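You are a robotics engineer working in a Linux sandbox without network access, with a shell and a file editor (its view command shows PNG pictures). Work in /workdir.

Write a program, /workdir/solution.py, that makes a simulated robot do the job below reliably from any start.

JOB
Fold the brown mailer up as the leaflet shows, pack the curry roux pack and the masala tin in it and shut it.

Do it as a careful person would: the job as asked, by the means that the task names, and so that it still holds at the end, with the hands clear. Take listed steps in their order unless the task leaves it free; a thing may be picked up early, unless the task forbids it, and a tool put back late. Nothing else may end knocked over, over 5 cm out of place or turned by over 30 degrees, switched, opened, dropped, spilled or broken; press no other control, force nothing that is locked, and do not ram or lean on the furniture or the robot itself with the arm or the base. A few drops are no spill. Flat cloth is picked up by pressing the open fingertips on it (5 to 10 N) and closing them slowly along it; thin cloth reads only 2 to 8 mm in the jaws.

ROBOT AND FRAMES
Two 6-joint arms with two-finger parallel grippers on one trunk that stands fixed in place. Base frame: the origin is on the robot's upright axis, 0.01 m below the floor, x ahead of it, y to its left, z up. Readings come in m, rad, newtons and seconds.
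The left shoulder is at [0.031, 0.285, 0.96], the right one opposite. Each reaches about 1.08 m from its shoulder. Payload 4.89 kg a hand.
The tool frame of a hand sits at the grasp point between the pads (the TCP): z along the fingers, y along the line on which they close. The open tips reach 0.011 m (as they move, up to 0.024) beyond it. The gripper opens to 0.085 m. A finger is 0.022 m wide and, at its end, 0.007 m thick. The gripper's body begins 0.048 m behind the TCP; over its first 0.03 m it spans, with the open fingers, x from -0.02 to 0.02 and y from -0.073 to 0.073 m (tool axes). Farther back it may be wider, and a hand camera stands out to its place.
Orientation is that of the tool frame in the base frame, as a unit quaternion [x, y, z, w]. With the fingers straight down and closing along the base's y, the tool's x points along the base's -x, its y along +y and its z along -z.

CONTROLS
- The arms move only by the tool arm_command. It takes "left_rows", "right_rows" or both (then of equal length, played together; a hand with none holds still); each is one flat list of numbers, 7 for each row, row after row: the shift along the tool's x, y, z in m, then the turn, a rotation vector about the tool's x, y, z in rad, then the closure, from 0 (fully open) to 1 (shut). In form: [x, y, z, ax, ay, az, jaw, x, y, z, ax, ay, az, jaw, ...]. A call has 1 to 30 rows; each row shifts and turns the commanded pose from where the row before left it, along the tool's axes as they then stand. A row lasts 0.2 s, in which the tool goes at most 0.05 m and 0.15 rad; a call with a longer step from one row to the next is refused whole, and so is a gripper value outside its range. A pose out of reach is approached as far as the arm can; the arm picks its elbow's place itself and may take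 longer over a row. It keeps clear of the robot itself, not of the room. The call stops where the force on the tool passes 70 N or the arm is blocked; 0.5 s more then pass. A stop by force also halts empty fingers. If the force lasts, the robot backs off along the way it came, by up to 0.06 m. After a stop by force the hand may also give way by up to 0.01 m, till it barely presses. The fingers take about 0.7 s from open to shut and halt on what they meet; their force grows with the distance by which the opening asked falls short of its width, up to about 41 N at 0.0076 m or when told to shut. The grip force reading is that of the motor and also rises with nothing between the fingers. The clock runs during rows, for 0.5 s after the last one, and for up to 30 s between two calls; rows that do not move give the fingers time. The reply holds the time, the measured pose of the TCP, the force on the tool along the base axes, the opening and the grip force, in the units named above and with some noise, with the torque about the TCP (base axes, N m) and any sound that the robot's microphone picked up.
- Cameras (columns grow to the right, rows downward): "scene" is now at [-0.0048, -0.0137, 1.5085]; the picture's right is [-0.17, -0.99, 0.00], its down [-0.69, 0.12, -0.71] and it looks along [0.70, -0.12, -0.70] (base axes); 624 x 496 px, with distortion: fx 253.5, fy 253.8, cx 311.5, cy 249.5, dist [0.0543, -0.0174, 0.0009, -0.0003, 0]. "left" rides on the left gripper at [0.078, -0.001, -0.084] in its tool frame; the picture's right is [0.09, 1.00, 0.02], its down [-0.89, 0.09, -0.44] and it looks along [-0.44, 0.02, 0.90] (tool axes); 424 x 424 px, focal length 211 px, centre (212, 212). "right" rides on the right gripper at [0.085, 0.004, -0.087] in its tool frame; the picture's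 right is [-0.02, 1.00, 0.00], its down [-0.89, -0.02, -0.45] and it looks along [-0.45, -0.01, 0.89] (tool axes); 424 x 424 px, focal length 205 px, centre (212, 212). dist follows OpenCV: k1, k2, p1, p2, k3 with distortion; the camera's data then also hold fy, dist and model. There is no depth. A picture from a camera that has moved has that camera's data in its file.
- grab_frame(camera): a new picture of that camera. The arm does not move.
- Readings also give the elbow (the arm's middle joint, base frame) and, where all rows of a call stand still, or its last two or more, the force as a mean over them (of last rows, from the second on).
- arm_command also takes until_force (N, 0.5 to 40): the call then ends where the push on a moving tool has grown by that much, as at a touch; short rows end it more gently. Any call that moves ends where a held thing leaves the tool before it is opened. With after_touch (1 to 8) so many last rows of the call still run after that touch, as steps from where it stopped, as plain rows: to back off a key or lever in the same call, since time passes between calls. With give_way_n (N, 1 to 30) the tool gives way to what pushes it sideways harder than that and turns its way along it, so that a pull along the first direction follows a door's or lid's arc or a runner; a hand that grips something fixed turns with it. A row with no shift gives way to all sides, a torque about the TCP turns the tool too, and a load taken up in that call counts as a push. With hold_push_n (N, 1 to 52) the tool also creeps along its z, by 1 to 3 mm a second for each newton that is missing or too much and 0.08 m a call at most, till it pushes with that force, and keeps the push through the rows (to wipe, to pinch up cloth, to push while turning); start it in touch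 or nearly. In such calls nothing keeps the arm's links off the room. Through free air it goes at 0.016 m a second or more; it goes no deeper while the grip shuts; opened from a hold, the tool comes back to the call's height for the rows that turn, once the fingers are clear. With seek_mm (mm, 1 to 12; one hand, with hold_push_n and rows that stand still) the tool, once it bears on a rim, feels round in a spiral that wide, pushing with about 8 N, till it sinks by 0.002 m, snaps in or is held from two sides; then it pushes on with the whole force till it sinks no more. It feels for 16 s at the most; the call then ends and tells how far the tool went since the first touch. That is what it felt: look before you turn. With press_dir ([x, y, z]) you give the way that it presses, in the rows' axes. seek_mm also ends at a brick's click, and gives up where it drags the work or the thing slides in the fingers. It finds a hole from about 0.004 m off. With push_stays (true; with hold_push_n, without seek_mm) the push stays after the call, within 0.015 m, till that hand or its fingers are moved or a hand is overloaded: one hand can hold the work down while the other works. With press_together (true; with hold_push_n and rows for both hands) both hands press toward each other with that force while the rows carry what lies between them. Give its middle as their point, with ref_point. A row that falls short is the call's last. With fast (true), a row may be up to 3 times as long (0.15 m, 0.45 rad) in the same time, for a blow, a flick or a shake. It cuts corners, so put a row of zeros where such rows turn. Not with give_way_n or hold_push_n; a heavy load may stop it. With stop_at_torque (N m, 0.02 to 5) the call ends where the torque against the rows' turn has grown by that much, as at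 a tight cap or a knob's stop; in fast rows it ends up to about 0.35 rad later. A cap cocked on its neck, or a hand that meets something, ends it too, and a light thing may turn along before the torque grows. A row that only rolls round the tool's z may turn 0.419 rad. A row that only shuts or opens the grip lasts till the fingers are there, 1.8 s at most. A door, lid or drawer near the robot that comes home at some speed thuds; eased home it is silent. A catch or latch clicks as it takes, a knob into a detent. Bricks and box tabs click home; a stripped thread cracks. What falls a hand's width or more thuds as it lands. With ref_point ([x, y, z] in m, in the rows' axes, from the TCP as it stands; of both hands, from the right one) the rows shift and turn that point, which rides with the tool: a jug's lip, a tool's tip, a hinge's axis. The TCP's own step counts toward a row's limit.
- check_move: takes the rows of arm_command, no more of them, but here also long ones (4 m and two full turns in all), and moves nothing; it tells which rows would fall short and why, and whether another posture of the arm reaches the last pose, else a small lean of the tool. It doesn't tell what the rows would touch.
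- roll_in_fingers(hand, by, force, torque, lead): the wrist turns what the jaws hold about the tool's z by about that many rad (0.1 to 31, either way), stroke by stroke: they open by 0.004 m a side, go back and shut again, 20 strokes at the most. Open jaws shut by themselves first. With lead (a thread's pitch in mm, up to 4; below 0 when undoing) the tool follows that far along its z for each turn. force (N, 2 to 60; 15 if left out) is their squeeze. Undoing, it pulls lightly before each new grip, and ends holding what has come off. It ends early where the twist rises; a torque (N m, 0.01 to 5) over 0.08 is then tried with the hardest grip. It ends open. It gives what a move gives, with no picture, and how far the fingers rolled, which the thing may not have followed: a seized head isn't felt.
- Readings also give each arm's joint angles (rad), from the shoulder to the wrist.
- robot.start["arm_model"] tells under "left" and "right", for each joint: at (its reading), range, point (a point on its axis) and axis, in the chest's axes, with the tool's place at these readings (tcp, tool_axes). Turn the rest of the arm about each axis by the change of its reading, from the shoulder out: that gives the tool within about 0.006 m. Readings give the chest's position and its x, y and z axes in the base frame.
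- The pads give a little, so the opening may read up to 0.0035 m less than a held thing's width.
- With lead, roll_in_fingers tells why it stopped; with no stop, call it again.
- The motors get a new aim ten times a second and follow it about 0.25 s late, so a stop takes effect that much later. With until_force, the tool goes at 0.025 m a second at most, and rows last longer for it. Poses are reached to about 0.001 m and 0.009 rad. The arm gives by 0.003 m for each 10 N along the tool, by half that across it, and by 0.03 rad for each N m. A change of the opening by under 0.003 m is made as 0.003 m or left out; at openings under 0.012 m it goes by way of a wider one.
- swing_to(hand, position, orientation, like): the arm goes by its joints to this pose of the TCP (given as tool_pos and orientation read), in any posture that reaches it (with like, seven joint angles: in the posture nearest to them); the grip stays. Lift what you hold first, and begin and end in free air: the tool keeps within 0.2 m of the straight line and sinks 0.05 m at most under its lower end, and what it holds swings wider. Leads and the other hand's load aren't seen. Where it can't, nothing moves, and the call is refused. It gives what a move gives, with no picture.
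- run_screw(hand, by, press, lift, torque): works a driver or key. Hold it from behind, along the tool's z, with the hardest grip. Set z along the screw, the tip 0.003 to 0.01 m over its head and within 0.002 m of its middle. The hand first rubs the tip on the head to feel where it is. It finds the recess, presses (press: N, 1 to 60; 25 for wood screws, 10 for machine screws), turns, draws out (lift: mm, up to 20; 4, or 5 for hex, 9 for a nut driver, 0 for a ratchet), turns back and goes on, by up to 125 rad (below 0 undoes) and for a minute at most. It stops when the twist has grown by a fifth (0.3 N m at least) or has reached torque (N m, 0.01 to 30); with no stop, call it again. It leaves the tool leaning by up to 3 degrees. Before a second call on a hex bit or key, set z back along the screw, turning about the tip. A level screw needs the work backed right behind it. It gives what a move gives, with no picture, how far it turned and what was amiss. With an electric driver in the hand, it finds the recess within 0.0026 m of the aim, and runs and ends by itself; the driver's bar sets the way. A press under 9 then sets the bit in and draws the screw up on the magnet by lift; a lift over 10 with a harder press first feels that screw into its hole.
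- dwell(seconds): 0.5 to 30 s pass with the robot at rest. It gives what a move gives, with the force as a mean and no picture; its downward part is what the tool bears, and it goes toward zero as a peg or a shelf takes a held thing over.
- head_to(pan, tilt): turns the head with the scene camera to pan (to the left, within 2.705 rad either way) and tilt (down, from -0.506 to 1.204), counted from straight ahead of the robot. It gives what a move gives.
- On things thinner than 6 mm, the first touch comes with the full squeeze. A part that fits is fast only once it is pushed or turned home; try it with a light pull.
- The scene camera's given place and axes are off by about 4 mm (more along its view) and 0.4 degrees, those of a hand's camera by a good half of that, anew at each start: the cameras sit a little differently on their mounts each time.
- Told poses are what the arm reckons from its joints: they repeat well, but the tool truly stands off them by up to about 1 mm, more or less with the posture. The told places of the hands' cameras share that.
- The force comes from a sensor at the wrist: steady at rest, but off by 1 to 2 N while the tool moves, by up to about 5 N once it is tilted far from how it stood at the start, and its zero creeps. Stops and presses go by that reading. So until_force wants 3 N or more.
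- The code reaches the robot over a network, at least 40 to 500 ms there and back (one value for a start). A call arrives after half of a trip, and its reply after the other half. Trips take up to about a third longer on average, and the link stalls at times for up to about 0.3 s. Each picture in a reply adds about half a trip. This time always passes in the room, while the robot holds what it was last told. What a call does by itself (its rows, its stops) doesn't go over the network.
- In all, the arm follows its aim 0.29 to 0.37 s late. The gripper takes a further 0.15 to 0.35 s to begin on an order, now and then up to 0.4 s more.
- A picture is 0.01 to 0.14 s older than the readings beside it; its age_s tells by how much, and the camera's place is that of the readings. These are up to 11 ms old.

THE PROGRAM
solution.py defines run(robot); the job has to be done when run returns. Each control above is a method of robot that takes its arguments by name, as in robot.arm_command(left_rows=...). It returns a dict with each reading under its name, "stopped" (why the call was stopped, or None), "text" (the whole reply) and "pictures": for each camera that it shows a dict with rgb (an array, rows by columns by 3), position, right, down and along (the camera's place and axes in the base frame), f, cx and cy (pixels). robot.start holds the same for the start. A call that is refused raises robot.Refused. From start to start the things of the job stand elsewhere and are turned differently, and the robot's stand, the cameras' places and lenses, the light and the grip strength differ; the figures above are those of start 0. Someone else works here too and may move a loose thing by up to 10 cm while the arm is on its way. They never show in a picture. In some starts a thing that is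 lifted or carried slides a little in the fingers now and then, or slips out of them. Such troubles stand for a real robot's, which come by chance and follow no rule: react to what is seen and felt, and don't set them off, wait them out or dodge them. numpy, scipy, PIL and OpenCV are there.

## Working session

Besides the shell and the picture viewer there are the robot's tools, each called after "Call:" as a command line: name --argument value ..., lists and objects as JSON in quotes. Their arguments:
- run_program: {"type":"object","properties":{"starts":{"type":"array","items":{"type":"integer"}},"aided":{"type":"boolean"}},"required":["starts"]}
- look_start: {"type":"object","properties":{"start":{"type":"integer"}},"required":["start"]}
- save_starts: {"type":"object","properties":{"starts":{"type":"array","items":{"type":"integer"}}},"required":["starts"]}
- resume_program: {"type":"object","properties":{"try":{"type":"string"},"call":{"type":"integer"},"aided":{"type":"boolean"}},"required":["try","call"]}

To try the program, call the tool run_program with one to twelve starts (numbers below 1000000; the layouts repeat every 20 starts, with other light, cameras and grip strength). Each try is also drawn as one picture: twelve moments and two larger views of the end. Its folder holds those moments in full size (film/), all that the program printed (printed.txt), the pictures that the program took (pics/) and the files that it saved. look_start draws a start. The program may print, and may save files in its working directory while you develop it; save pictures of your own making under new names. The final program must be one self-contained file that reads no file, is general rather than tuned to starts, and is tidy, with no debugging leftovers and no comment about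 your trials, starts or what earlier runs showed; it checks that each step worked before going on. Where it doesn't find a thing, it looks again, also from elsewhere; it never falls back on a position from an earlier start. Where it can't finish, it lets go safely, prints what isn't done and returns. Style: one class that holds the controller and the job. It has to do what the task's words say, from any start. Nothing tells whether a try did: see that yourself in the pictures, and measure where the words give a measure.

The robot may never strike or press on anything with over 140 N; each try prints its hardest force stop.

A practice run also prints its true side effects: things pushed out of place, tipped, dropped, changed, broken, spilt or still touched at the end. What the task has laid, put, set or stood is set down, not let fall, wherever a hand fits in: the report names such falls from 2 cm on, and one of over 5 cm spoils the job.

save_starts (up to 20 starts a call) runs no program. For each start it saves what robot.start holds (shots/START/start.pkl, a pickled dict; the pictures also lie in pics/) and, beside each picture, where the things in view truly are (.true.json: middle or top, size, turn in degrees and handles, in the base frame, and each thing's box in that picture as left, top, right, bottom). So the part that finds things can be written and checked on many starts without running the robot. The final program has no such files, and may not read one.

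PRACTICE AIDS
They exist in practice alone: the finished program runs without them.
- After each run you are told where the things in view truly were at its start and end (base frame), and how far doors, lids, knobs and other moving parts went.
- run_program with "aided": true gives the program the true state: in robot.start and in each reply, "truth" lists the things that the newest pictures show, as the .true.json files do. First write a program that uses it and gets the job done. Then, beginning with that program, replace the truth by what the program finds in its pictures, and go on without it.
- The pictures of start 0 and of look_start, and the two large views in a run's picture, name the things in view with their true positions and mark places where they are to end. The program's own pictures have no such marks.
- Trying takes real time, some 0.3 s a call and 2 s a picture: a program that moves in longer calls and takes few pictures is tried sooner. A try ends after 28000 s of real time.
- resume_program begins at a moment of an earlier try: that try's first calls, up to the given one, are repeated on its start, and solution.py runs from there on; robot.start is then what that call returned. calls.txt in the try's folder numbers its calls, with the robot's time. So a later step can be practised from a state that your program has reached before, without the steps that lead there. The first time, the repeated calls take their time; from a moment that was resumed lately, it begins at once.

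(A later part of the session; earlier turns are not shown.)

View /workdir/pics/m.png

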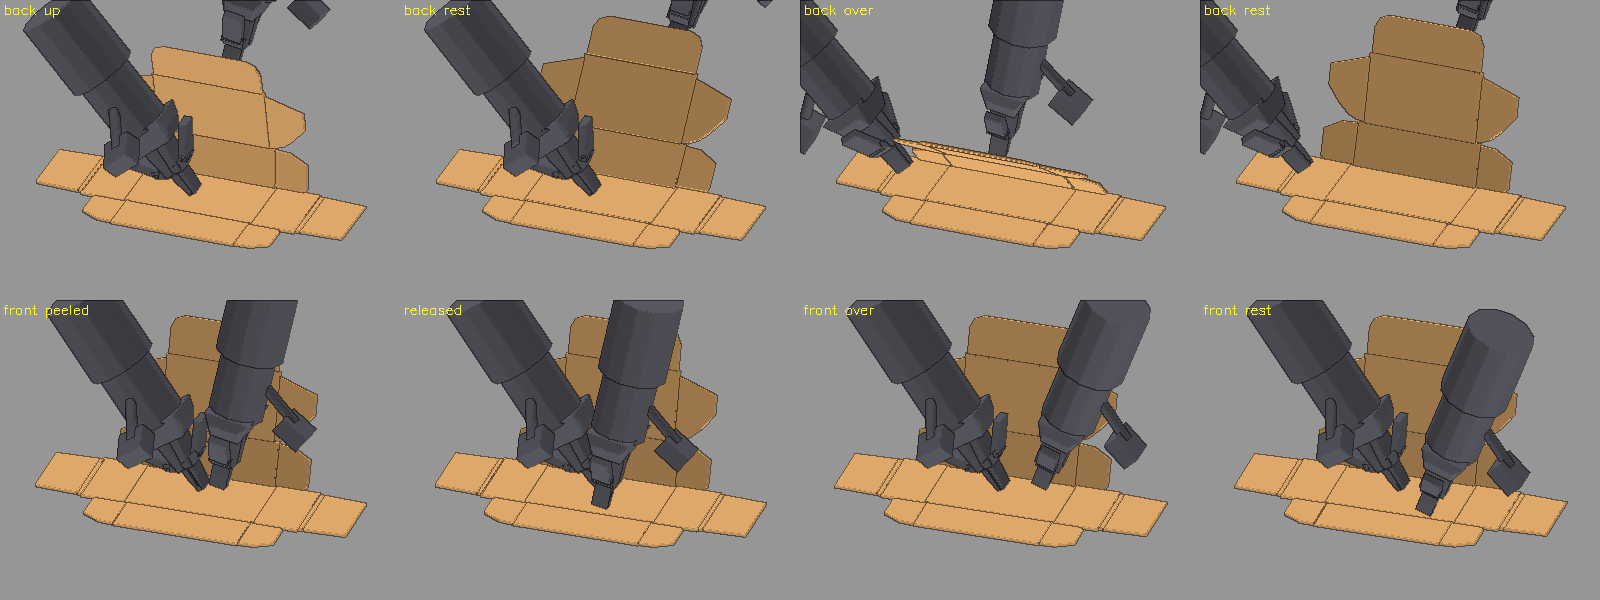

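```bash
cd /workdir && ls -la . dev runs states 2>/dev/null
```

```text
.:
total 44
drwxr-xr-x  8 agent agent 4096 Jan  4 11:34 .
drwxr-xr-x 22 root  root  4096 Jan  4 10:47 ..
drwxr-xr-x  2 agent agent 4096 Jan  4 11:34 dev
drwxr-xr-x  2 agent agent 4096 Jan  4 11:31 pics
drwxr-xr-x  8 agent agent 4096 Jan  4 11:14 runs
drwxr-xr-x 22 agent agent 4096 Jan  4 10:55 shots
-rw-r--r--  1 agent agent 5834 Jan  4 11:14 solution.py
drwxr-xr-x  3 agent agent 4096 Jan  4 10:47 start0
drwxr-xr-x  2 agent agent 4096 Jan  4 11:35 states

dev:
total 88
drwxr-xr-x 2 agent agent  4096 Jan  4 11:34 .
drwxr-xr-x 8 agent agent  4096 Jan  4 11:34 ..
-rw-r--r-- 1 agent agent  1153 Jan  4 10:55 base0.py
-rw-r--r-- 1 agent agent  4830 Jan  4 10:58 base1.py
-rw-r--r-- 1 agent agent   475 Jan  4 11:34 build.py
-rw-r--r-- 1 agent agent  1830 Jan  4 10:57 g1.py
-rw-r--r-- 1 agent agent   756 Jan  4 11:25 g2.py
-rw-r--r-- 1 agent agent  1020 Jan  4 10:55 geo.py
-rw-r--r-- 1 agent agent  3070 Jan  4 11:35 harness.py
-rw-r--r-- 1 agent agent 14242 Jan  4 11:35 mock.py
-rw-r--r-- 1 agent agent   695 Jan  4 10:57 mont.py
-rw-r--r-- 1 agent agent  2310 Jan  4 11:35 p_0head.py
-rw-r--r-- 1 agent agent  3840 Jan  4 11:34 p_1ctl.py
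-rw-r--r-- 1 agent agent  6321 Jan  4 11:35 p_3fold.py
-rw-r--r-- 1 agent agent    41 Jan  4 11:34 p_9tail.py
-rw-r--r-- 1 agent agent   702 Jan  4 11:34 sim.py
-rwxr-xr-x 1 agent agent   845 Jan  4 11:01 v.sh

runs:
total 32
drwxr-xr-x 8 agent agent 4096 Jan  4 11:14 .
drwxr-xr-x 8 agent agent 4096 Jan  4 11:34 ..
drwxr-xr-x 4 agent agent 4096 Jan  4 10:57 002_start0
drwxr-xr-x 4 agent agent 4096 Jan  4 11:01 003_start7
drwxr-xr-x 4 agent agent 4096 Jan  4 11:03 004_start7
drwxr-xr-x 4 agent agent 4096 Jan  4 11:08 005_start7
drwxr-xr-x 4 agent agent 4096 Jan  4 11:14 006_start7
drwxr-xr-x 4 agent agent 4096 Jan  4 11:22 007_start7

states:
total 696
drwxr-xr-x 2 agent agent   4096 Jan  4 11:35 .
drwxr-xr-x 8 agent agent   4096 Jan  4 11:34 ..
-rw-r--r-- 1 agent agent 701555 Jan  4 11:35 a.pkl
```

```bash
cd /workdir && cat dev/p_0head.py dev/p_1ctl.py dev/p_3fold.py dev/p_9tail.py dev/harness.py dev/build.py
```

```text
"""Fold a roll-end mailer, pack a roux pack and a tin in it, and shut it.

Lengths are in mm and angles in degrees.  Work is planned in the mailer's
frame: U along its length, V toward its lid, W up, origin on the table under the
middle of its floor.
"""
import cv2
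import numpy as np
from scipy.spatial.transform import Rotation

U, V, W = np.eye(3)
HANDS = ("left", "right")
SIDE = {"left": 1, "right": -1}
OTHER = {"left": "right", "right": "left"}

CARD = 3.0
WALL_V, EAR_U, SIDE_U, WING_U = 51.6, 89.9, 93.2, 82.0
HEIGHT, RIM, INNER, LID, TUCK = 63.0, 6.8, 61.5, 99.6, 57.0


class Trouble(Exception):
    """A step did not come out as it should."""


def sin(angle):
    return np.sin(np.radians(angle))


def cos(angle):
    return np.cos(np.radians(angle))


def vec(*values):
    return np.array(values, float)


def unit(v):
    return np.asarray(v, float) / np.linalg.norm(v)


def heading(v):
    return np.degrees(np.arctan2(v[1], v[0]))


def wrap(angle, period=360):
    return (angle + period / 2) % period - period / 2


def turn(axis, angle):
    return Rotation.from_rotvec(unit(axis) * np.radians(angle)).as_matrix()


def tool(camera, *leans):
    """Fingers down with the camera toward `camera`, then each (way, angle) leans the wrist that way."""
    x = unit(camera)
    axes = np.c_[x, np.cross(-W, x), -W]
    for way, angle in leans:
        axes = turn(np.cross(W, way), angle) @ axes
    return axes


def reach(gap):
    """How far the fingertips stand beyond the TCP at this opening."""
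    return np.sqrt(57.5 ** 2 - (gap / 2 - 5.5) ** 2) - 33.5


def tips(point, axes, gap=0.0, at=(0, 0)):
    """The waypoint that puts the place `at` (tool x, y) of the fingertips' end on `point`."""
    return point - axes @ vec(*at, reach(gap)), axes, gap


def against(point, normal, axes, gap=0.0):
    """The waypoint at which the fingertips just meet the face that has this point and normal."""
    half = np.abs(normal @ axes)[:2] @ (11, gap / 2 + 6)
    return tips(point + half * normal, axes, gap)


def swung(hinge, flat, up, angle, radius):
    """Point and normal of a flap's outer face, folded by `angle` from `flat` toward `up`."""
    normal = flat * sin(angle) - up * cos(angle)
    return hinge + radius * (flat * cos(angle) + up * sin(angle)) + CARD / 2 * normal, normal


class Packer:
    """The controller of both arms and the job."""

    def __init__(self, robot):
        self.robot = robot
        self.state = robot.start
        self.origin, self.axes = np.zeros(3), np.eye(3)
        self.gap = {hand: min(85.0, self.opening(hand)) for hand in HANDS}
        self.aim = {hand: self.measured(hand) for hand in HANDS}
        self.heard = ""

    # ------------------------------------------------------------------ arms

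    def measured(self, hand):
        """The TCP's position and axes in the base frame."""
        return (1000 * np.array(self.state[hand + "_tool_pos"]),
                Rotation.from_quat(self.state[hand + "_orientation"]).as_matrix())

    def local(self, point, axes):
        return (point - self.origin) @ self.axes, self.axes.T @ axes

    def place(self, hand):
        return self.local(*self.measured(hand))[0]

    def aimed(self, hand):
        """The hand's last waypoint: position, axes and opening."""
        return (*self.local(*self.aim[hand]), self.gap[hand])

    def force(self, hand):
        return np.array(self.state[hand + "_contact_force"]) @ self.axes

    def opening(self, hand):
        return 1000 * self.state[hand + "_opening"]

    def move(self, paths, step=40.0, **options):
        """Take hands through waypoints (position, axes, opening); False if the robot stopped early."""
        tracks = {hand: [self.aimed(hand)] for hand in paths}
        for k in range(max(map(len, paths.values()))):
            legs = {}
            for hand, path in paths.items():
                (p0, r0, g0), (p1, r1, g1) = tracks[hand][-1], path[min(k, len(path) - 1)]
                legs[hand] = p0, r0, g0, p1 - p0, Rotation.from_matrix(r0.T @ r1).as_rotvec(), g1 - g0
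            count = 1 + int(max(max(np.linalg.norm(leg[3]) / step, np.linalg.norm(leg[4]) / 0.145)
                                for leg in legs.values()))
            for hand, (p0, r0, g0, shift, swing, widen) in legs.items():
                tracks[hand] += [(p0 + t * shift, r0 @ Rotation.from_rotvec(t * swing).as_matrix(), g0 + t * widen)
                                 for t in np.arange(1, count + 1) / count]
        for first in range(0, len(tracks[hand]) - 1, 30):
            parts = {hand: track[first:first + 31] for hand, track in tracks.items()}
            rows = {hand + "_rows": [float(x) for (p0, r0, _), (p1, r1, gap) in zip(part, part[1:])
                                     for x in (*(p1 - p0) @ r0 / 1000, *Rotation.from_matrix(r0.T @ r1).as_rotvec(),
                                               np.clip(1 - gap / 85, 0, 1))]
                    for hand, part in parts.items()}
            self.state = self.robot.arm_command(**rows, **options)
            self.heard += self.state["text"]
            for hand, part in parts.items():
                point, axes, self.gap[hand] = part[-1]
                self.aim[hand] = self.origin + self.axes @ point, self.axes @ axes
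                if self.state["stopped"] or "hold_push_n" in options:
                    self.aim[hand] = self.measured(hand)
            if self.state["stopped"]:
                return False
        return True

    def go(self, hand, *path, **options):
        return self.move({hand: path}, **options)

    def shifted(self, hand, shift, gap=None):
        point, axes, now = self.aimed(hand)
        return point + shift, axes, now if gap is None else gap

    def feel(self, hand):
        """The force on a hand at rest."""
        self.go(hand, *[self.aimed(hand)] * 3)
        return self.force(hand)

    def press(self, hand, newtons):
        """Bear down on what lies just under the fingertips, and keep that up."""
        down = (-self.aim[hand][1][2]).tolist()
        self.go(hand, *[self.aimed(hand)] * 9, hold_push_n=newtons, push_stays=True, press_dir=down)

    # --------------------------------------------------------------- folding

    def travel(self, goals, height=120.0):
        """Take hands to waypoints: straight up to a clear height, across, and straight down."""
        paths = {}
        for hand, (point, axes, gap) in goals.items():
            rise = max(0.0, height - self.aimed(hand)[0][2])
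            paths[hand] = [self.shifted(hand, rise * W), (point + max(0.0, height - point[2]) * W, axes, gap),
                           (point, axes, gap)]
        self.move(paths)

    def hold_pose(self, hand, u, v=0.0, lean=35, camera=None):
        out = SIDE[hand] * U
        return against(u * out + v * V + (CARD + 3) * W, W, tool(out if camera is None else camera, (out, lean)))

    def peel(self, hand, inward, length, push, bow, angle):
        """Lift a flat panel by the friction of the shut fingers' back on its edge."""
        self.go(hand, self.shifted(hand, -10 * W), step=1, until_force=3)
        self.go(hand, *[self.shifted(hand, 1 * inward)] * 3)
        rest = self.force(hand)
        self.go(hand, self.shifted(hand, 3 * inward))
        for _ in range(14):
            self.go(hand, *[self.shifted(hand, 1.5 * inward)] * 3)
            if (rest - self.force(hand)) @ inward > push:
                break
        self.note("push", _, self.place(hand), self.force(hand) - rest)
        path = []
        for a in np.linspace(0, angle, 25)[1:]:
            r = length - bow * min(1, a / 25)
            path.append(self.shifted(hand, (length - r * cos(a)) * inward + r * sin(a) * W))
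        self.go(hand, *path, path[-1], path[-1])
        self.note("peeled", self.force(hand) - rest)

    def raise_back(self):
        hinge = vec(30, WALL_V, CARD / 2)

        def behind(angle):
            axes = tool(U, (V, np.interp(angle, (0, 90, 140), (55, 20, 0))), (U, 10))
            return against(*swung(hinge, V, W, angle, 195), axes)

        start = behind(-8)
        self.travel({"right": self.hold_pose("right", 10, 0, 40, -V), "left": (start[0] + 50 * V, *start[1:])})
        self.press("right", 20)
        self.go("left", *map(behind, np.linspace(-8, 100, 19)))
        self.check("back up")
        self.go("left", *map(behind, np.linspace(100, 45, 7)))
        self.check("back rest")
        self.travel({"right": self.hold_pose("right", 145, 10, 42)}, height=50)
        self.press("right", 20)
        self.go("left", *map(behind, np.linspace(45, 142, 15)))
        self.check("back over")
        self.go("left", *map(behind, np.linspace(142, 60, 11)))
        self.check("back rest")
        self.go("left", self.shifted("left", 200 * U + 30 * W))

    def raise_front(self):
        self.locate()
        edge = vec(50, -WALL_V - HEIGHT, 4)
        self.go("left", (vec(200, -130, 150), tool(U, (U, 10)), 0))
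        self.travel({"right": self.hold_pose("right", 0, 18, 35, -V),
                     "left": against(edge - 13 * V, W, tool(U, (V, 8), (U, 10)))}, height=60)
        self.press("right", 40)
        self.peel("left", V, HEIGHT - 5, 9, 0, 85)
        self.check("front peeled")
        self.go("left", self.shifted("left", -25 * V + 6 * W), self.shifted("left", -70 * V + 6 * W), step=8)
        self.check("released")
        self.locate()
        hinge, axes = vec(65, -WALL_V, CARD / 2), tool(U, (U, 20))

        def behind(angle):
            if angle < 90:
                return against(swung(hinge, -V, W, angle, HEIGHT)[0] - 12 * W, -V, axes)
            return against(*swung(hinge, -V, W, angle, HEIGHT - 12), axes)

        self.go("left", *map(behind, np.linspace(25, 135, 23)))
        self.check("front over")
        self.go("left", *map(behind, np.linspace(135, 55, 9)))
        self.check("front rest")

    def fold_ear(self, hand, end):
        out = SIDE[hand] * U
        hinge = EAR_U * out + end * (WALL_V + 3) * V + 19 * W

        def behind(angle):
            yaw = np.interp(angle, (0, 170), (-15, 40))
            way = out * cos(yaw) - end * V * sin(yaw)
            return against(*swung(hinge, out, -end * V, angle, 32), tool(way, (way, 35)))

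        start = behind(-30)
        self.travel({hand: (start[0] + 50 * out, *start[1:])}, height=70)
        self.go(hand, *map(behind, np.linspace(-30, 60, 10)))
        self.check("ear 60", snap=False)
        self.go(hand, *map(behind, np.linspace(60, 172, 15)))
        self.check("ear over")
        self.go(hand, *map(behind, np.linspace(172, 60, 9)))
        self.go(hand, self.shifted(hand, 50 * out))
        self.check("ear rest", snap=False)

    def fold_ears(self, hand):
        holder, out = OTHER[hand], SIDE[hand] * U
        self.travel({hand: (180 * out - 30 * V + 120 * W, tool(out, (out, 35)), 0), holder: self.hold_pose(holder, 10, 0, 30)})
        self.press(holder, 30)
        self.locate()
        for end in (1, -1):
            self.fold_ear(hand, end)

    def roll_side(self, hand):
        out = SIDE[hand] * U
        length = HEIGHT + RIM + INNER
        self.locate()
        self.travel({hand: against((SIDE_U + length + 13) * out - 26 * V + 4 * W, W, tool(-V, (-out, 8)))}, height=100)
        self.peel(hand, -out, length, 5, 3, 60)
        self.check("side peeled")
        self.go(hand, self.shifted(hand, 30 * out + 5 * W), self.shifted(hand, 100 * out), step=12)
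        self.check("released")
        self.locate()
        axes, gap = tool(-V), 66
        foot, top = SIDE_U * out + CARD / 2 * W, (SIDE_U - 3) * out + (HEIGHT + 2) * W

        def inner_finger(point, gap=gap):
            return tips(point + (gap / 2 + 3) * out, axes, gap)

        self.go(hand, *[inner_finger(swung(foot, out, W, a, length)[0] + 3 * out - 17 * W) for a in np.linspace(20, 90, 12)])
        self.check("outer up")
        self.go(hand, *[inner_finger(swung(top, W, -out, a, 48)[0]) for a in np.linspace(0, 90, 12)])
        self.check("inner level")
        for a, g in ((105, 62), (120, 54), (135, 44), (145, 36)):
            self.go(hand, inner_finger(swung(top, W, -out, a, 48)[0], g), step=5)
        self.check("inner down")
        self.go(hand, tips((SIDE_U - RIM / 2) * out + 24 * W, axes, 10), step=2)
        self.go(hand, self.shifted(hand, 0, 0))
        self.check("pinched")
        self.go(hand, self.shifted(hand, 0, 30), self.shifted(hand, 70 * W, 30))
        self.check("side done")


def run(robot):
    Packer(robot).run()

np.set_printoptions(precision=1, suppress=True, linewidth=200)
SHORT={'front wall':'F','back wall':'B','left front ear':'lfe','right front ear':'rfe','left back ear':'lbe','right back ear':'rbe','left outer wall':'LO','left wall top':'LT','left inner wall':'LI','right outer wall':'RO','right wall top':'RT','right inner wall':'RI','lid':'lid','left lid wing':'lw','right lid wing':'rw','tuck flap':'tuck'}
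class Dev(Packer):
    quiet=False
    def __init__(s,robot):
        s.mock=type(robot).__name__=='Mock'; s.f=None if s.mock else open('log.txt','w'); s.n=0; s.seen={}
        if 'left_tool_pos' not in robot.start: robot.start.update(robot.dwell(seconds=.5))
        super().__init__(robot); s.az=20; s.el=30
    def note(s,*a):
        if not s.quiet: print('   ',*a,file=s.f,flush=True)
    def move(s,paths,**k):
        ok=super().move(paths,**k)
        extra=[l[:150] for l in s.state['text'].split('\n') if l and not l.startswith(('t:','left_','right_','chest','head','left joints','right joints')) and 'as much as was asked' not in l]
        if extra: s.note('t',s.state['t'],'TEXT',extra)
        return ok
    def truth(s,cams=('left','right')):
        T={}
        for c in cams:
            for t in s.robot.grab_frame(camera=c).get('truth',[]): T[t['name'].replace('brown mailer ','')]=t
        return T
    def check(s,tag,cams=('left','right'),snap=True):
        T=s.T=s.truth(cams); m=T.get('brown mailer'); s.Tt=s.state['t']
        if s.quiet: s.robot.report(); return
        ch=' '.join(f"{v}={T[k]['now']:.0f}" for k,v in SHORT.items() if k in T and abs(T[k]['now']-s.seen.get(k,0))>.9)
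        s.seen.update({k:T[k]['now'] for k in SHORT if k in T and abs(T[k]['now']-s.seen.get(k,0))>.9})
        print(f"[{s.state['t']}] {tag}:",ch,'|',*([(np.array(m['centre'])*1000-s.origin)@s.axes,'yaw',round(wrap(m['yaw']-heading(s.axes[:,0]))),'tilt',m['tilt']] if m else []),'Fl',s.force('left'),'Fr',s.force('right'),'gaps %.1f %.1f'%(s.opening('left'),s.opening('right')),file=s.f,flush=True)
        if s.mock:
            print('       ',s.robot.report())
            if snap: s.robot.snap(tag,s.az,s.el)
    def true_locate(s,*a,**k):
        T=s.T if getattr(s,'Tt',None)==s.state['t'] else s.truth()
        if 'brown mailer' not in T: T.update(s.truth(('scene',)))
        P={'brown mailer':(0,0),'front wall':(0,-51.6),'back wall':(0,51.6),'left outer wall':(-93.2,0),'right outer wall':(93.2,0)}
        for n,sg in(('left',-1),('right',1)):
            if n+' outer wall' in T: P[n+' wall top']=((93.2+63*cos(T[n+' outer wall']['now']))*sg,0)
        P={k:v for k,v in P.items() if k in T}
        if len(P)<3: s.note('NO TRUTH'); return
        a=np.array([complex(*P[k]) for k in P]); b=np.array([complex(*T[k].get('pivot',T[k]['centre'])[:2])*1000 for k in P])
        z=np.sum((b-b.mean())*np.conj(a-a.mean())); z/=abs(z); c=b.mean()-z*a.mean()
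        s.origin=np.array([c.real,c.imag,s.origin[2] or T['brown mailer']['foot_top_z'][0]*1000]); s.axes=turn(W,np.degrees(np.angle(z)))
class Aided(Dev):
    locate=Dev.true_locate
"""build.py final | build.py Class 'code using s'"""
import sys,glob
def parts(): return ''.join(open(f).read() for f in sorted(glob.glob('/workdir/dev/p_*.py')))
if __name__=='__main__':
    src=parts()
    if sys.argv[1]!='final':
        src+=open('/workdir/dev/harness.py').read()+f'\ndef run(robot):\n    s={sys.argv[1]}(robot)\n'+''.join('    '+l+'\n' for l in sys.argv[2].split('\n'))
    compile(src,'solution.py','exec'); open('/workdir/solution.py','w').write(src)
```

```bash
cd /workdir && cat dev/mock.py dev/sim.py
```

```text
"""Rough rehearsal model of my own (geometry measured from pictures)."""
import numpy as np, mujoco, cv2, pickle, collections
from scipy.spatial.transform import Rotation as Rot
HANDS=('left','right')
def mir(p,s): return [(s*a,b) for a,b in p]
def rect(a,b,c,d): return [(a,c),(b,c),(b,d),(a,d)]
PAN={'base':(None,None,None,rect(-93.2,93.2,-51.6,51.6),0)}
PAN['front wall']=('base',(0,-51.6),(-1,0),rect(-89.9,89.9,-114,-51.6),180)
PAN['back wall']=('base',(0,51.6),(1,0),rect(-89.9,89.9,51.6,114.6),180)
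PAN['lid']=('back wall',(0,114.6),(1,0),rect(-82,82,114.6,214.2),164)
PAN['tuck flap']=('lid',(0,214.2),(1,0),[(-79,214.2),(79,214.2),(79,252),(73,265),(60,271),(-60,271),(-73,265),(-79,252)],158)
for n,s in(('left',-1),('right',1)):
    for w,t in(('front',-1),('back',1)):
        PAN[f'{n} {w} ear']=(w+' wall',(s*89.9,t*83.8),(0,-s),[(s*a,t*b) for a,b in[(89.9,55),(133,55),(137,59),(137,97),(112,111),(89.9,112.6)]],58)
    PAN[n+' outer wall']=('base',(s*93.2,0),(0,-s),mir(rect(93.2,156.2,-53.1,53.1),s),103)
    PAN[n+' wall top']=(n+' outer wall',(s*156.2,0),(0,-s),mir(rect(156.2,163,-49,49),s),98)
    PAN[n+' inner wall']=(n+' wall top',(s*163,0),(0,-s),mir([(163,-49),(224.2,-46),(224.2,46),(163,49)],s),98)
    PAN[n+' lid wing']=('lid',(s*82,163),(0,-s),mir([(82,117),(92,118),(105,124),(120,138),(137,160),(137,189),(82,208)],s),91)
def rest_of(t): return np.sign(t)*np.interp(abs(t),[0,10,15,56,90,130,180],[0,0,2,27,50,71,99])
def yield_of(t): return np.interp(abs(t),[0,10,20,45,75,180],[0,.2,.29,.28,.17,.17])/180
def xml(c,yaw,mu):
    f=lambda *a:' '.join(f'{x/1000:.5f}' for x in a)
    meshes=[]
    def mesh(n,pts): meshes.append(f'<mesh name="{n}" vertex="{f(*np.ravel(pts))}"/>'); return f'type="mesh" mesh="{n}"'
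    def body(n):
        par,piv,ax,poly,L=PAN[n]
        s=f'<body name="{n}" '+(f'pos="{c[0]} {c[1]} {c[2]+.0015}" euler="0 0 {yaw}"><freejoint/>' if not par else f'><joint name="{n}" pos="{f(*piv,0)}" axis="{ax[0]} {ax[1]} 0" damping="0.004" armature="0.00005" stiffness="1" range="-90 178"/>')
        s+=f'<geom name="{n}" {mesh(n,[(a,b,z) for a,b in poly for z in(-1.5,1.5)])} density="170" friction="0.4" rgba=".75 .57 .36 1"/>'
        if 'inner' in n: s+=f'<site name="{n}" pos="{f(np.sign(piv[0])*225.8,0,0)}"/>'
        if not par: s+='<site name="left" pos="-.0864 0 0"/><site name="right" pos=".0864 0 0"/>'
        return s+''.join(body(k) for k in PAN if PAN[k][0]==n)+'</body>'
    def grip(h,bit):
        cc=f'contype="{bit}" conaffinity="{7-bit}" friction="{mu}" rgba=".3 .3 .33 1"'
        s=f'<body name="{h}" gravcomp="1"><inertial pos="0 0 0" mass="1" diaginertia=".005 .005 .005"/>'+''.join(f'<joint name="{h}{i}" type="slide" axis="{a}" stiffness="3000" damping="110"/>' for i,a in enumerate(('1 0 0','0 1 0','0 0 1')))
        s+=f'<joint name="{h}r" type="ball" stiffness="60" damping="1.1"/><geom name="{h} body" type="cylinder" fromto="0 0 -.09 0 0 -.185" size=".0385" {cc}/><geom name="{h} wrist" type="cylinder" fromto="0 0 -.185 0 0 -.3" size=".048" {cc}/>'
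        s+=f'<geom name="{h} palm" {mesh(h+"palm",[(a*x,b*y,z) for x,y,z in((20,30,-60),(21,42,-78),(32,42,-95)) for a in(1,-1) for b in(1,-1)])} {cc}/>'
        s+=f'<geom name="{h} camera" type="box" pos=".087 0 -.094" euler="0 -26 0" size=".021 .021 .012" {cc}/><geom name="{h} bracket" type="capsule" fromto=".085 0 -.105 .035 0 -.14" size=".007" {cc}/>'
        for g in(1,-1):
            n=f'{h} {"+" if g>0 else "-"}'; I='<inertial pos="0 0 0" mass=".02" diaginertia=".0005 .0005 .0005"/>'
            s+=f'<body pos="{f(0,g*13.2,-77.5)}" gravcomp="1">{I}<joint name="{n}a" axis="{g} 0 0" damping=".2" armature=".005"/><geom name="{n}link" {mesh(n+"l",[(x,g*(y+e*4.6),z-e*3.9) for x in(-18,18) for y,z in((0,0),(40,48)) for e in(1,-1)])} {cc}/>'
            s+=f'<body pos="{f(0,g*37,44)}" gravcomp="1">{I}<joint name="{n}b" axis="{-g} 0 0" armature=".005"/><geom name="{n}pad" {mesh(n+"p",[(x,g*y,z) for x in(-11,11) for y,z in((-7.7,7),(-7.7,44.2),(-1.4,44.2),(1.5,25),(3,7))])} {cc}/>'
            s+=f'<geom name="{n}follower" {mesh(n+"f",[(x,g*y,z) for x in(-13,13) for y,z in((-6,-3),(-7,7),(6,8),(23,-2),(22,-11))])} {cc}/></body></body>'
            s+=f'<body pos="{f(0,g*30.6,-83.5)}" gravcomp="1">{I}<joint name="{n}c" axis="{g} 0 0" armature=".001"/><geom name="{n}coupler" {mesh(n+"c",[(x,g*y,z) for x in(-13,13) for y,z in((26,-8),(36,-9),(43,46),(32,47))])} {cc}/></body>'
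        return s+'</body>'
    w=body('base')+grip('left',2)+grip('right',4)
    eq=''.join(f'<joint joint1="{h} {k}" joint2="{h} +a" solref=".004 1" solimp=".99 .999 .001"/>' for h in HANDS for k in('+b','+c','-a','-b','-c'))
    eq+=''.join(f'<connect name="{h}" site1="{h}" site2="{h} inner wall" active="false" solref=".01 1"/>' for h in HANDS)
    act=''.join(f'<position joint="{h} +a" kp="70" forcerange="-4.6 4.6"/>' for h in HANDS)
    return f'<mujoco><option timestep=".002" integrator="implicitfast" cone="elliptic" impratio="10" noslip_iterations="2"/><default><geom solref=".004 1" solimp=".98 .999 .0005"/></default><asset>{"".join(meshes)}</asset><worldbody><geom name="table" type="box" pos="{c[0]-.115+.35} 0 {c[2]-.01}" size=".35 .7 .01" friction=".4" rgba=".5 .55 .58 1"/>{w}</worldbody><equality>{eq}</equality><actuator>{act}</actuator></mujoco>'
class Arm:
    def __init__(s,m):
        i=[0,1,3,4,5,6]; s.q0=np.array(m['at'])[i]; s.q=s.q0.copy(); s.P=np.array(m['point'])[i]+[0,0,.96]; s.X=np.array(m['axis'])[i]; s.lim=np.array(m['range'])[i]
        s.t=np.array(m['tcp'])+[0,0,.96]; s.T=np.array(m['tool_axes']).T
    def fk(s,q):
        R=np.eye(3); t=np.zeros(3); P=[];X=[]
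        for p,x,r in zip(s.P,s.X,Rot.from_rotvec(s.X*(q-s.q0)[:,None]).as_matrix()):
            P.append(R@p+t); X.append(R@x); t=t+R@(p-r@p); R=R@r
        return R@s.t+t,R@s.T,np.array(P),np.array(X)
    def ik(s,p,R):
        for _ in range(12):
            t,T,P,X=s.fk(s.q); e=np.r_[p-t,.3*Rot.from_matrix(R@T.T).as_rotvec()]
            if np.linalg.norm(e)<3e-4: break
            J=np.r_[np.cross(X,t-P).T,.3*X.T]; s.q=np.clip(s.q+np.clip(np.linalg.solve(J.T@J+1e-4*np.eye(6),J.T@e),-.2,.2),s.lim[:,0],s.lim[:,1])
        z=T[:,2]; w3=t-z*.242
        s.pts=np.r_[[t-z*d for d in(.11,.15,.2,.24,.27)],np.linspace(w3,P[4]+(P[4]-w3)*.3,5),np.linspace(P[4],P[3],4)]
        return np.linalg.norm(e)
class Mock:
    class Refused(Exception): pass
    def __init__(s,c=(.80,0,.741),yaw=90,mu=.9,stiff=1.,keep=1.,verbose=True):
        s.m=mujoco.MjModel.from_xml_string(xml(c,yaw,mu)); s.d=mujoco.MjData(s.m); s.z=c[2]; s.stiff=stiff; s.keep=keep; s.verbose=verbose
        st=pickle.load(open('/workdir/shots/7/start.pkl','rb')); s.arm={h:Arm(st['arm_model'][h]) for h in HANDS}
        s.aim={h:[np.array(st[h+'_tool_pos']),Rot.from_quat(st[h+'_orientation']),0.] for h in HANDS}; s.jaw={h:0. for h in HANDS}
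        s.adr={h:s.m.joint(h+'0').qposadr[0] for h in HANDS}; s.names=[n for n in PAN if n!='base']
        s.j=np.array([s.m.joint(n).id for n in s.names]); s.qa=s.m.jnt_qposadr[s.j]; s.L=np.array([PAN[n][4] for n in s.names]); s.top=np.full(16,10.)
        s.stay=set(); s.touch=collections.defaultdict(float); s.warn={}; s.shots=[]; s.sound=''
        for h in HANDS: s.put(h,*s.aim[h][:2]); s.d.qpos[s.adr[h]:s.adr[h]+7]=s.m.qpos_spring[s.adr[h]:s.adr[h]+7]
        s.gn=[s.m.geom(i).name for i in range(s.m.ngeom)]; s.own={h:s.m.body_rootid==s.m.body(h).id for h in HANDS}
        mujoco.mj_forward(s.m,s.d); s.tick(); s.start=s.read(); s.start['arm_model']=st['arm_model']
    def put(s,h,p,R): s.m.qpos_spring[s.adr[h]:s.adr[h]+7]=np.r_[p,np.roll(R.as_quat(),1)]
    def force(s,h):
        mujoco.mj_rnePostConstraint(s.m,s.d); return s.d.cfrc_ext[s.own[h],3:].sum(0)
    def tick(s):
        s.top=np.maximum(s.top,np.degrees(s.d.qpos[s.qa])); r=rest_of(s.top)*s.keep
        s.m.qpos_spring[s.qa]=np.radians(r); s.m.jnt_stiffness[s.j]=s.stiff*yield_of(s.top)*s.L/np.radians(s.top-r)
        for i,h in enumerate(HANDS):
            s.jaw[h]+=np.clip(s.aim[h][2]-s.jaw[h],-.028,.028); g=85*(1-s.jaw[h])-(5 if s.jaw[h]>.995 and s.gap(h)>.001 else 0)
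            s.d.ctrl[i]=np.arcsin(37/57.5)-np.arcsin((37-(85-g)/2)/57.5)
            e=s.m.equality(h).id
            if not s.d.eq_active[e] and np.linalg.norm(s.d.site(h).xpos-s.d.site(h+' inner wall').xpos)<.002: s.d.eq_active[e]=1; s.sound='click'; s.warn[h+' CLICK']=1
        mujoco.mj_step(s.m,s.d,10)
    def note(s):
        f=np.zeros(6); now=collections.defaultdict(float)
        for i,(a,b) in enumerate(s.d.contact.geom):
            a,b=sorted((a,b))
            if a==0 and s.gn[b] in PAN: continue
            mujoco.mj_contactForce(s.m,s.d,i,f); now[s.gn[b]+'|'+s.gn[a]]+=f[0]
        for k,v in now.items(): s.touch[k]=max(s.touch[k],v)
    def gap(s,h): return (85-2*(37-57.5*np.sin(np.arcsin(37/57.5)-s.d.joint(h+' +a').qpos[0])))/1000
    def read(s,stopped=None):
        r={'stopped':stopped,'t':round(s.d.time,1),'text':s.sound}; s.sound=''
        for h in HANDS:
            q=s.d.qpos[s.adr[h]:s.adr[h]+7]; r[h+'_tool_pos']=q[:3].copy(); r[h+'_orientation']=np.roll(q[3:],-1); r[h+'_contact_force']=s.force(h); r[h+'_opening']=max(0,s.gap(h)); r[h+'_joint angles']=np.insert(s.arm[h].q,2,0)
        return r
    def arm_command(s,left_rows=None,right_rows=None,until_force=None,hold_push_n=None,push_stays=False,press_dir=(0,0,1)):
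        rows={h:np.reshape(r,(-1,7)) for h,r in(('left',left_rows),('right',right_rows)) if r is not None}; F0={h:s.force(h) for h in rows}; stop=None; s.stay-=set(rows)
        for k in range(len(next(iter(rows.values())))):
            a0={h:list(s.aim[h]) for h in rows}; n=10
            for h in rows:
                r=rows[h][k]; assert np.linalg.norm(r[:3])<=.0501 and (np.linalg.norm(r[3:6])<=.1501 or np.linalg.norm(r[3:5])<1e-6)
                if until_force: n=max(n,int(np.linalg.norm(r[:3])/.025/.02))
                if not r[:6].any(): n=max(n,int(abs(r[6]-s.jaw[h])/.028)+2)
            for i in range(1,n+1):
                for h in rows:
                    r=rows[h][k]
                    if hold_push_n:
                        d=a0[h][1].apply(press_dir); a0[h][0]=a0[h][0]+d*np.clip((hold_push_n+s.force(h)@d)*.0015,-.025,.025)*.02
                    s.aim[h]=[a0[h][0]+a0[h][1].apply(r[:3])*i/n,a0[h][1]*Rot.from_rotvec(r[3:6]*i/n),r[6]]; s.put(h,*s.aim[h][:2])
                s.tick()
                if until_force and any(np.linalg.norm(s.force(h)-F0[h])>until_force for h in rows): stop='force'; break
            s.note()
            for h in HANDS:
                if h in rows or not hasattr(s.arm[h],'pts'):
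                    e=s.arm[h].ik(s.aim[h][0],s.aim[h][1].as_matrix())
                    if e>.001: s.warn[h+' UNREACHED']=max(s.warn.get(h+' UNREACHED',0),round(e*1000)); s.warn[h+' q']=s.arm[h].q.round(2).tolist()
                    lo=round((s.arm[h].pts[:,2].min()-s.z)*1000)
                    if lo<70: s.warn[h+' LOW']=min(s.warn.get(h+' LOW',99),lo)
            dist=round(1000*np.linalg.norm(s.arm['left'].pts[:,None]-s.arm['right'].pts,axis=2).min()); s.warn['arms']=min(s.warn.get('arms',999),dist)
            if stop: break
        if stop:
            for h in rows: s.aim[h][0]=s.d.qpos[s.adr[h]:s.adr[h]+3].copy(); s.put(h,*s.aim[h][:2])
        if push_stays: s.stay|=set(rows)
        for _ in range(12): s.tick()
        s.note(); return s.read(stop)
    def dwell(s,seconds):
        for _ in range(10): s.tick()
        return s.read()
    def grab_frame(s,camera):
        b=s.d.body('base'); R=b.xmat.reshape(3,3)
        T=[{'name':'brown mailer','centre':b.xpos.tolist(),'yaw':np.degrees(np.arctan2(R[1,0],R[0,0])),'tilt':round(np.degrees(np.arccos(min(1,R[2,2])))),'foot_top_z':[s.z,0]}]
        T+=[{'name':'brown mailer '+n,'centre':s.d.geom(n).xpos.tolist(),'pivot':s.d.xanchor[j].tolist(),'now':np.degrees(s.d.qpos[a])} for n,j,a in zip(s.names,s.j,s.qa)]
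        return {'truth':T,'pictures':{}}
    def report(s):
        sh=lambda k:k.replace('left ','l').replace('right ','r').replace('front ','F').replace('back ','B').replace(' wall','')
        t=' '.join(f'{sh(k)}:{v:.0f}' for k,v in sorted(s.touch.items()) if v>.3)+f' {s.warn}'; s.touch.clear(); s.warn={}; return t
    def snap(s,tag='',az=-150,el=30,size=(400,300),span=.55):
        c=s.d.body('base').xpos+[0,0,.07]; a,e=np.radians([az,el]); n=np.array([np.cos(a)*np.cos(e),np.sin(a)*np.cos(e),np.sin(e)]); r=np.array([-np.sin(a),np.cos(a),0]); u=np.cross(n,r)
        from scipy.spatial import ConvexHull
        w,h=size; k=w/span; X,Y=np.meshgrid(np.arange(w),np.arange(h)); Z=np.full((h,w),-1e9); g=np.zeros((h,w),int); im=np.full((h,w,3),150,np.uint8); M=np.c_[r,-u,n]
        for i in range(1,s.m.ngeom):
            t=s.m.geom_type[i]; z=s.m.geom_size[i]
            if t==7: j=s.m.geom_dataid[i]; P=s.m.mesh_vert[s.m.mesh_vertadr[j]:][:s.m.mesh_vertnum[j]]
            elif t==6: P=np.array([(a,b,e) for a in(1,-1) for b in(1,-1) for e in(1,-1)])*z
            else: P=np.array([(z[0]*np.cos(a),z[0]*np.sin(a),e*z[1]) for a in np.arange(12)*np.pi/6 for e in(1,-1)])
            P=(P@s.d.geom_xmat[i].reshape(3,3).T+s.d.geom_xpos[i]-c)@M*k+[w/2,h/2,0]; H=ConvexHull(P)
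            for f,q in zip(H.simplices,H.equations):
                if q[2]<.02: continue
                m=np.zeros((h,w),np.uint8); cv2.fillConvexPoly(m,np.round(P[f,:2]*16).astype(np.int32),1,8,4); yy,xx=np.nonzero(m)
                d=np.clip(-(q[0]*xx+q[1]*yy+q[3])/q[2],P[f,2].min(),P[f,2].max()); ok=d>Z[yy,xx]; yy,xx=yy[ok],xx[ok]; Z[yy,xx]=d[ok]; g[yy,xx]=i
                im[yy,xx]=(s.m.geom_rgba[i,2::-1]*(.7+.55*abs(M@q[:3]@[-.45,-.3,.84]))*255).clip(0,255)
        im[(g!=np.roll(g,1,0))|(g!=np.roll(g,1,1))]//=2; cv2.putText(im,tag,(3,14),0,.45,(0,255,255)); s.shots.append(im)
    def save(s,cols=4):
        if s.shots:
            ims=s.shots+[0*s.shots[0]]*(-len(s.shots)%cols); cv2.imwrite('/workdir/pics/m.png',np.vstack([np.hstack(ims[k:k+cols]) for k in range(0,len(ims),cols)]))
if __name__=='__main__':
    import time
    r=Mock(); t=time.time(); print(r.arm_command(left_rows=[-.005,-.012,.006,0,0,0,1]*30,right_rows=[-.003,.003,.006,0,0,0,0]*30)); print(time.time()-t,r.report()); r.snap(); r.snap(az=180,el=5); r.save(2)
"""sim.py from_state to_state 'code' : rehearse in the mock"""
import sys,pickle,os; sys.path.insert(0,'/workdir/dev')
import build; from mock import Mock
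exec(compile(build.parts()+open('/workdir/dev/harness.py').read(),'parts','exec'))
os.makedirs('/workdir/states',exist_ok=True)
r=eval(f'Mock({sys.argv[1][1:]})') if sys.argv[1][0]=='-' else pickle.load(open(f'/workdir/states/{sys.argv[1]}.pkl','rb'))
r.start.update(r.read()); r.shots=[]; s=Aided(r); s.locate()
for h in HANDS: s.aim[h]=(r.aim[h][0]*1000,r.aim[h][1].as_matrix()); s.gap[h]=85*(1-r.aim[h][2])
try: exec(sys.argv[3])
finally: r.save()
if sys.argv[2]!='-': r.shots=[]; pickle.dump(r,open(f'/workdir/states/{sys.argv[2]}.pkl','wb'))
```

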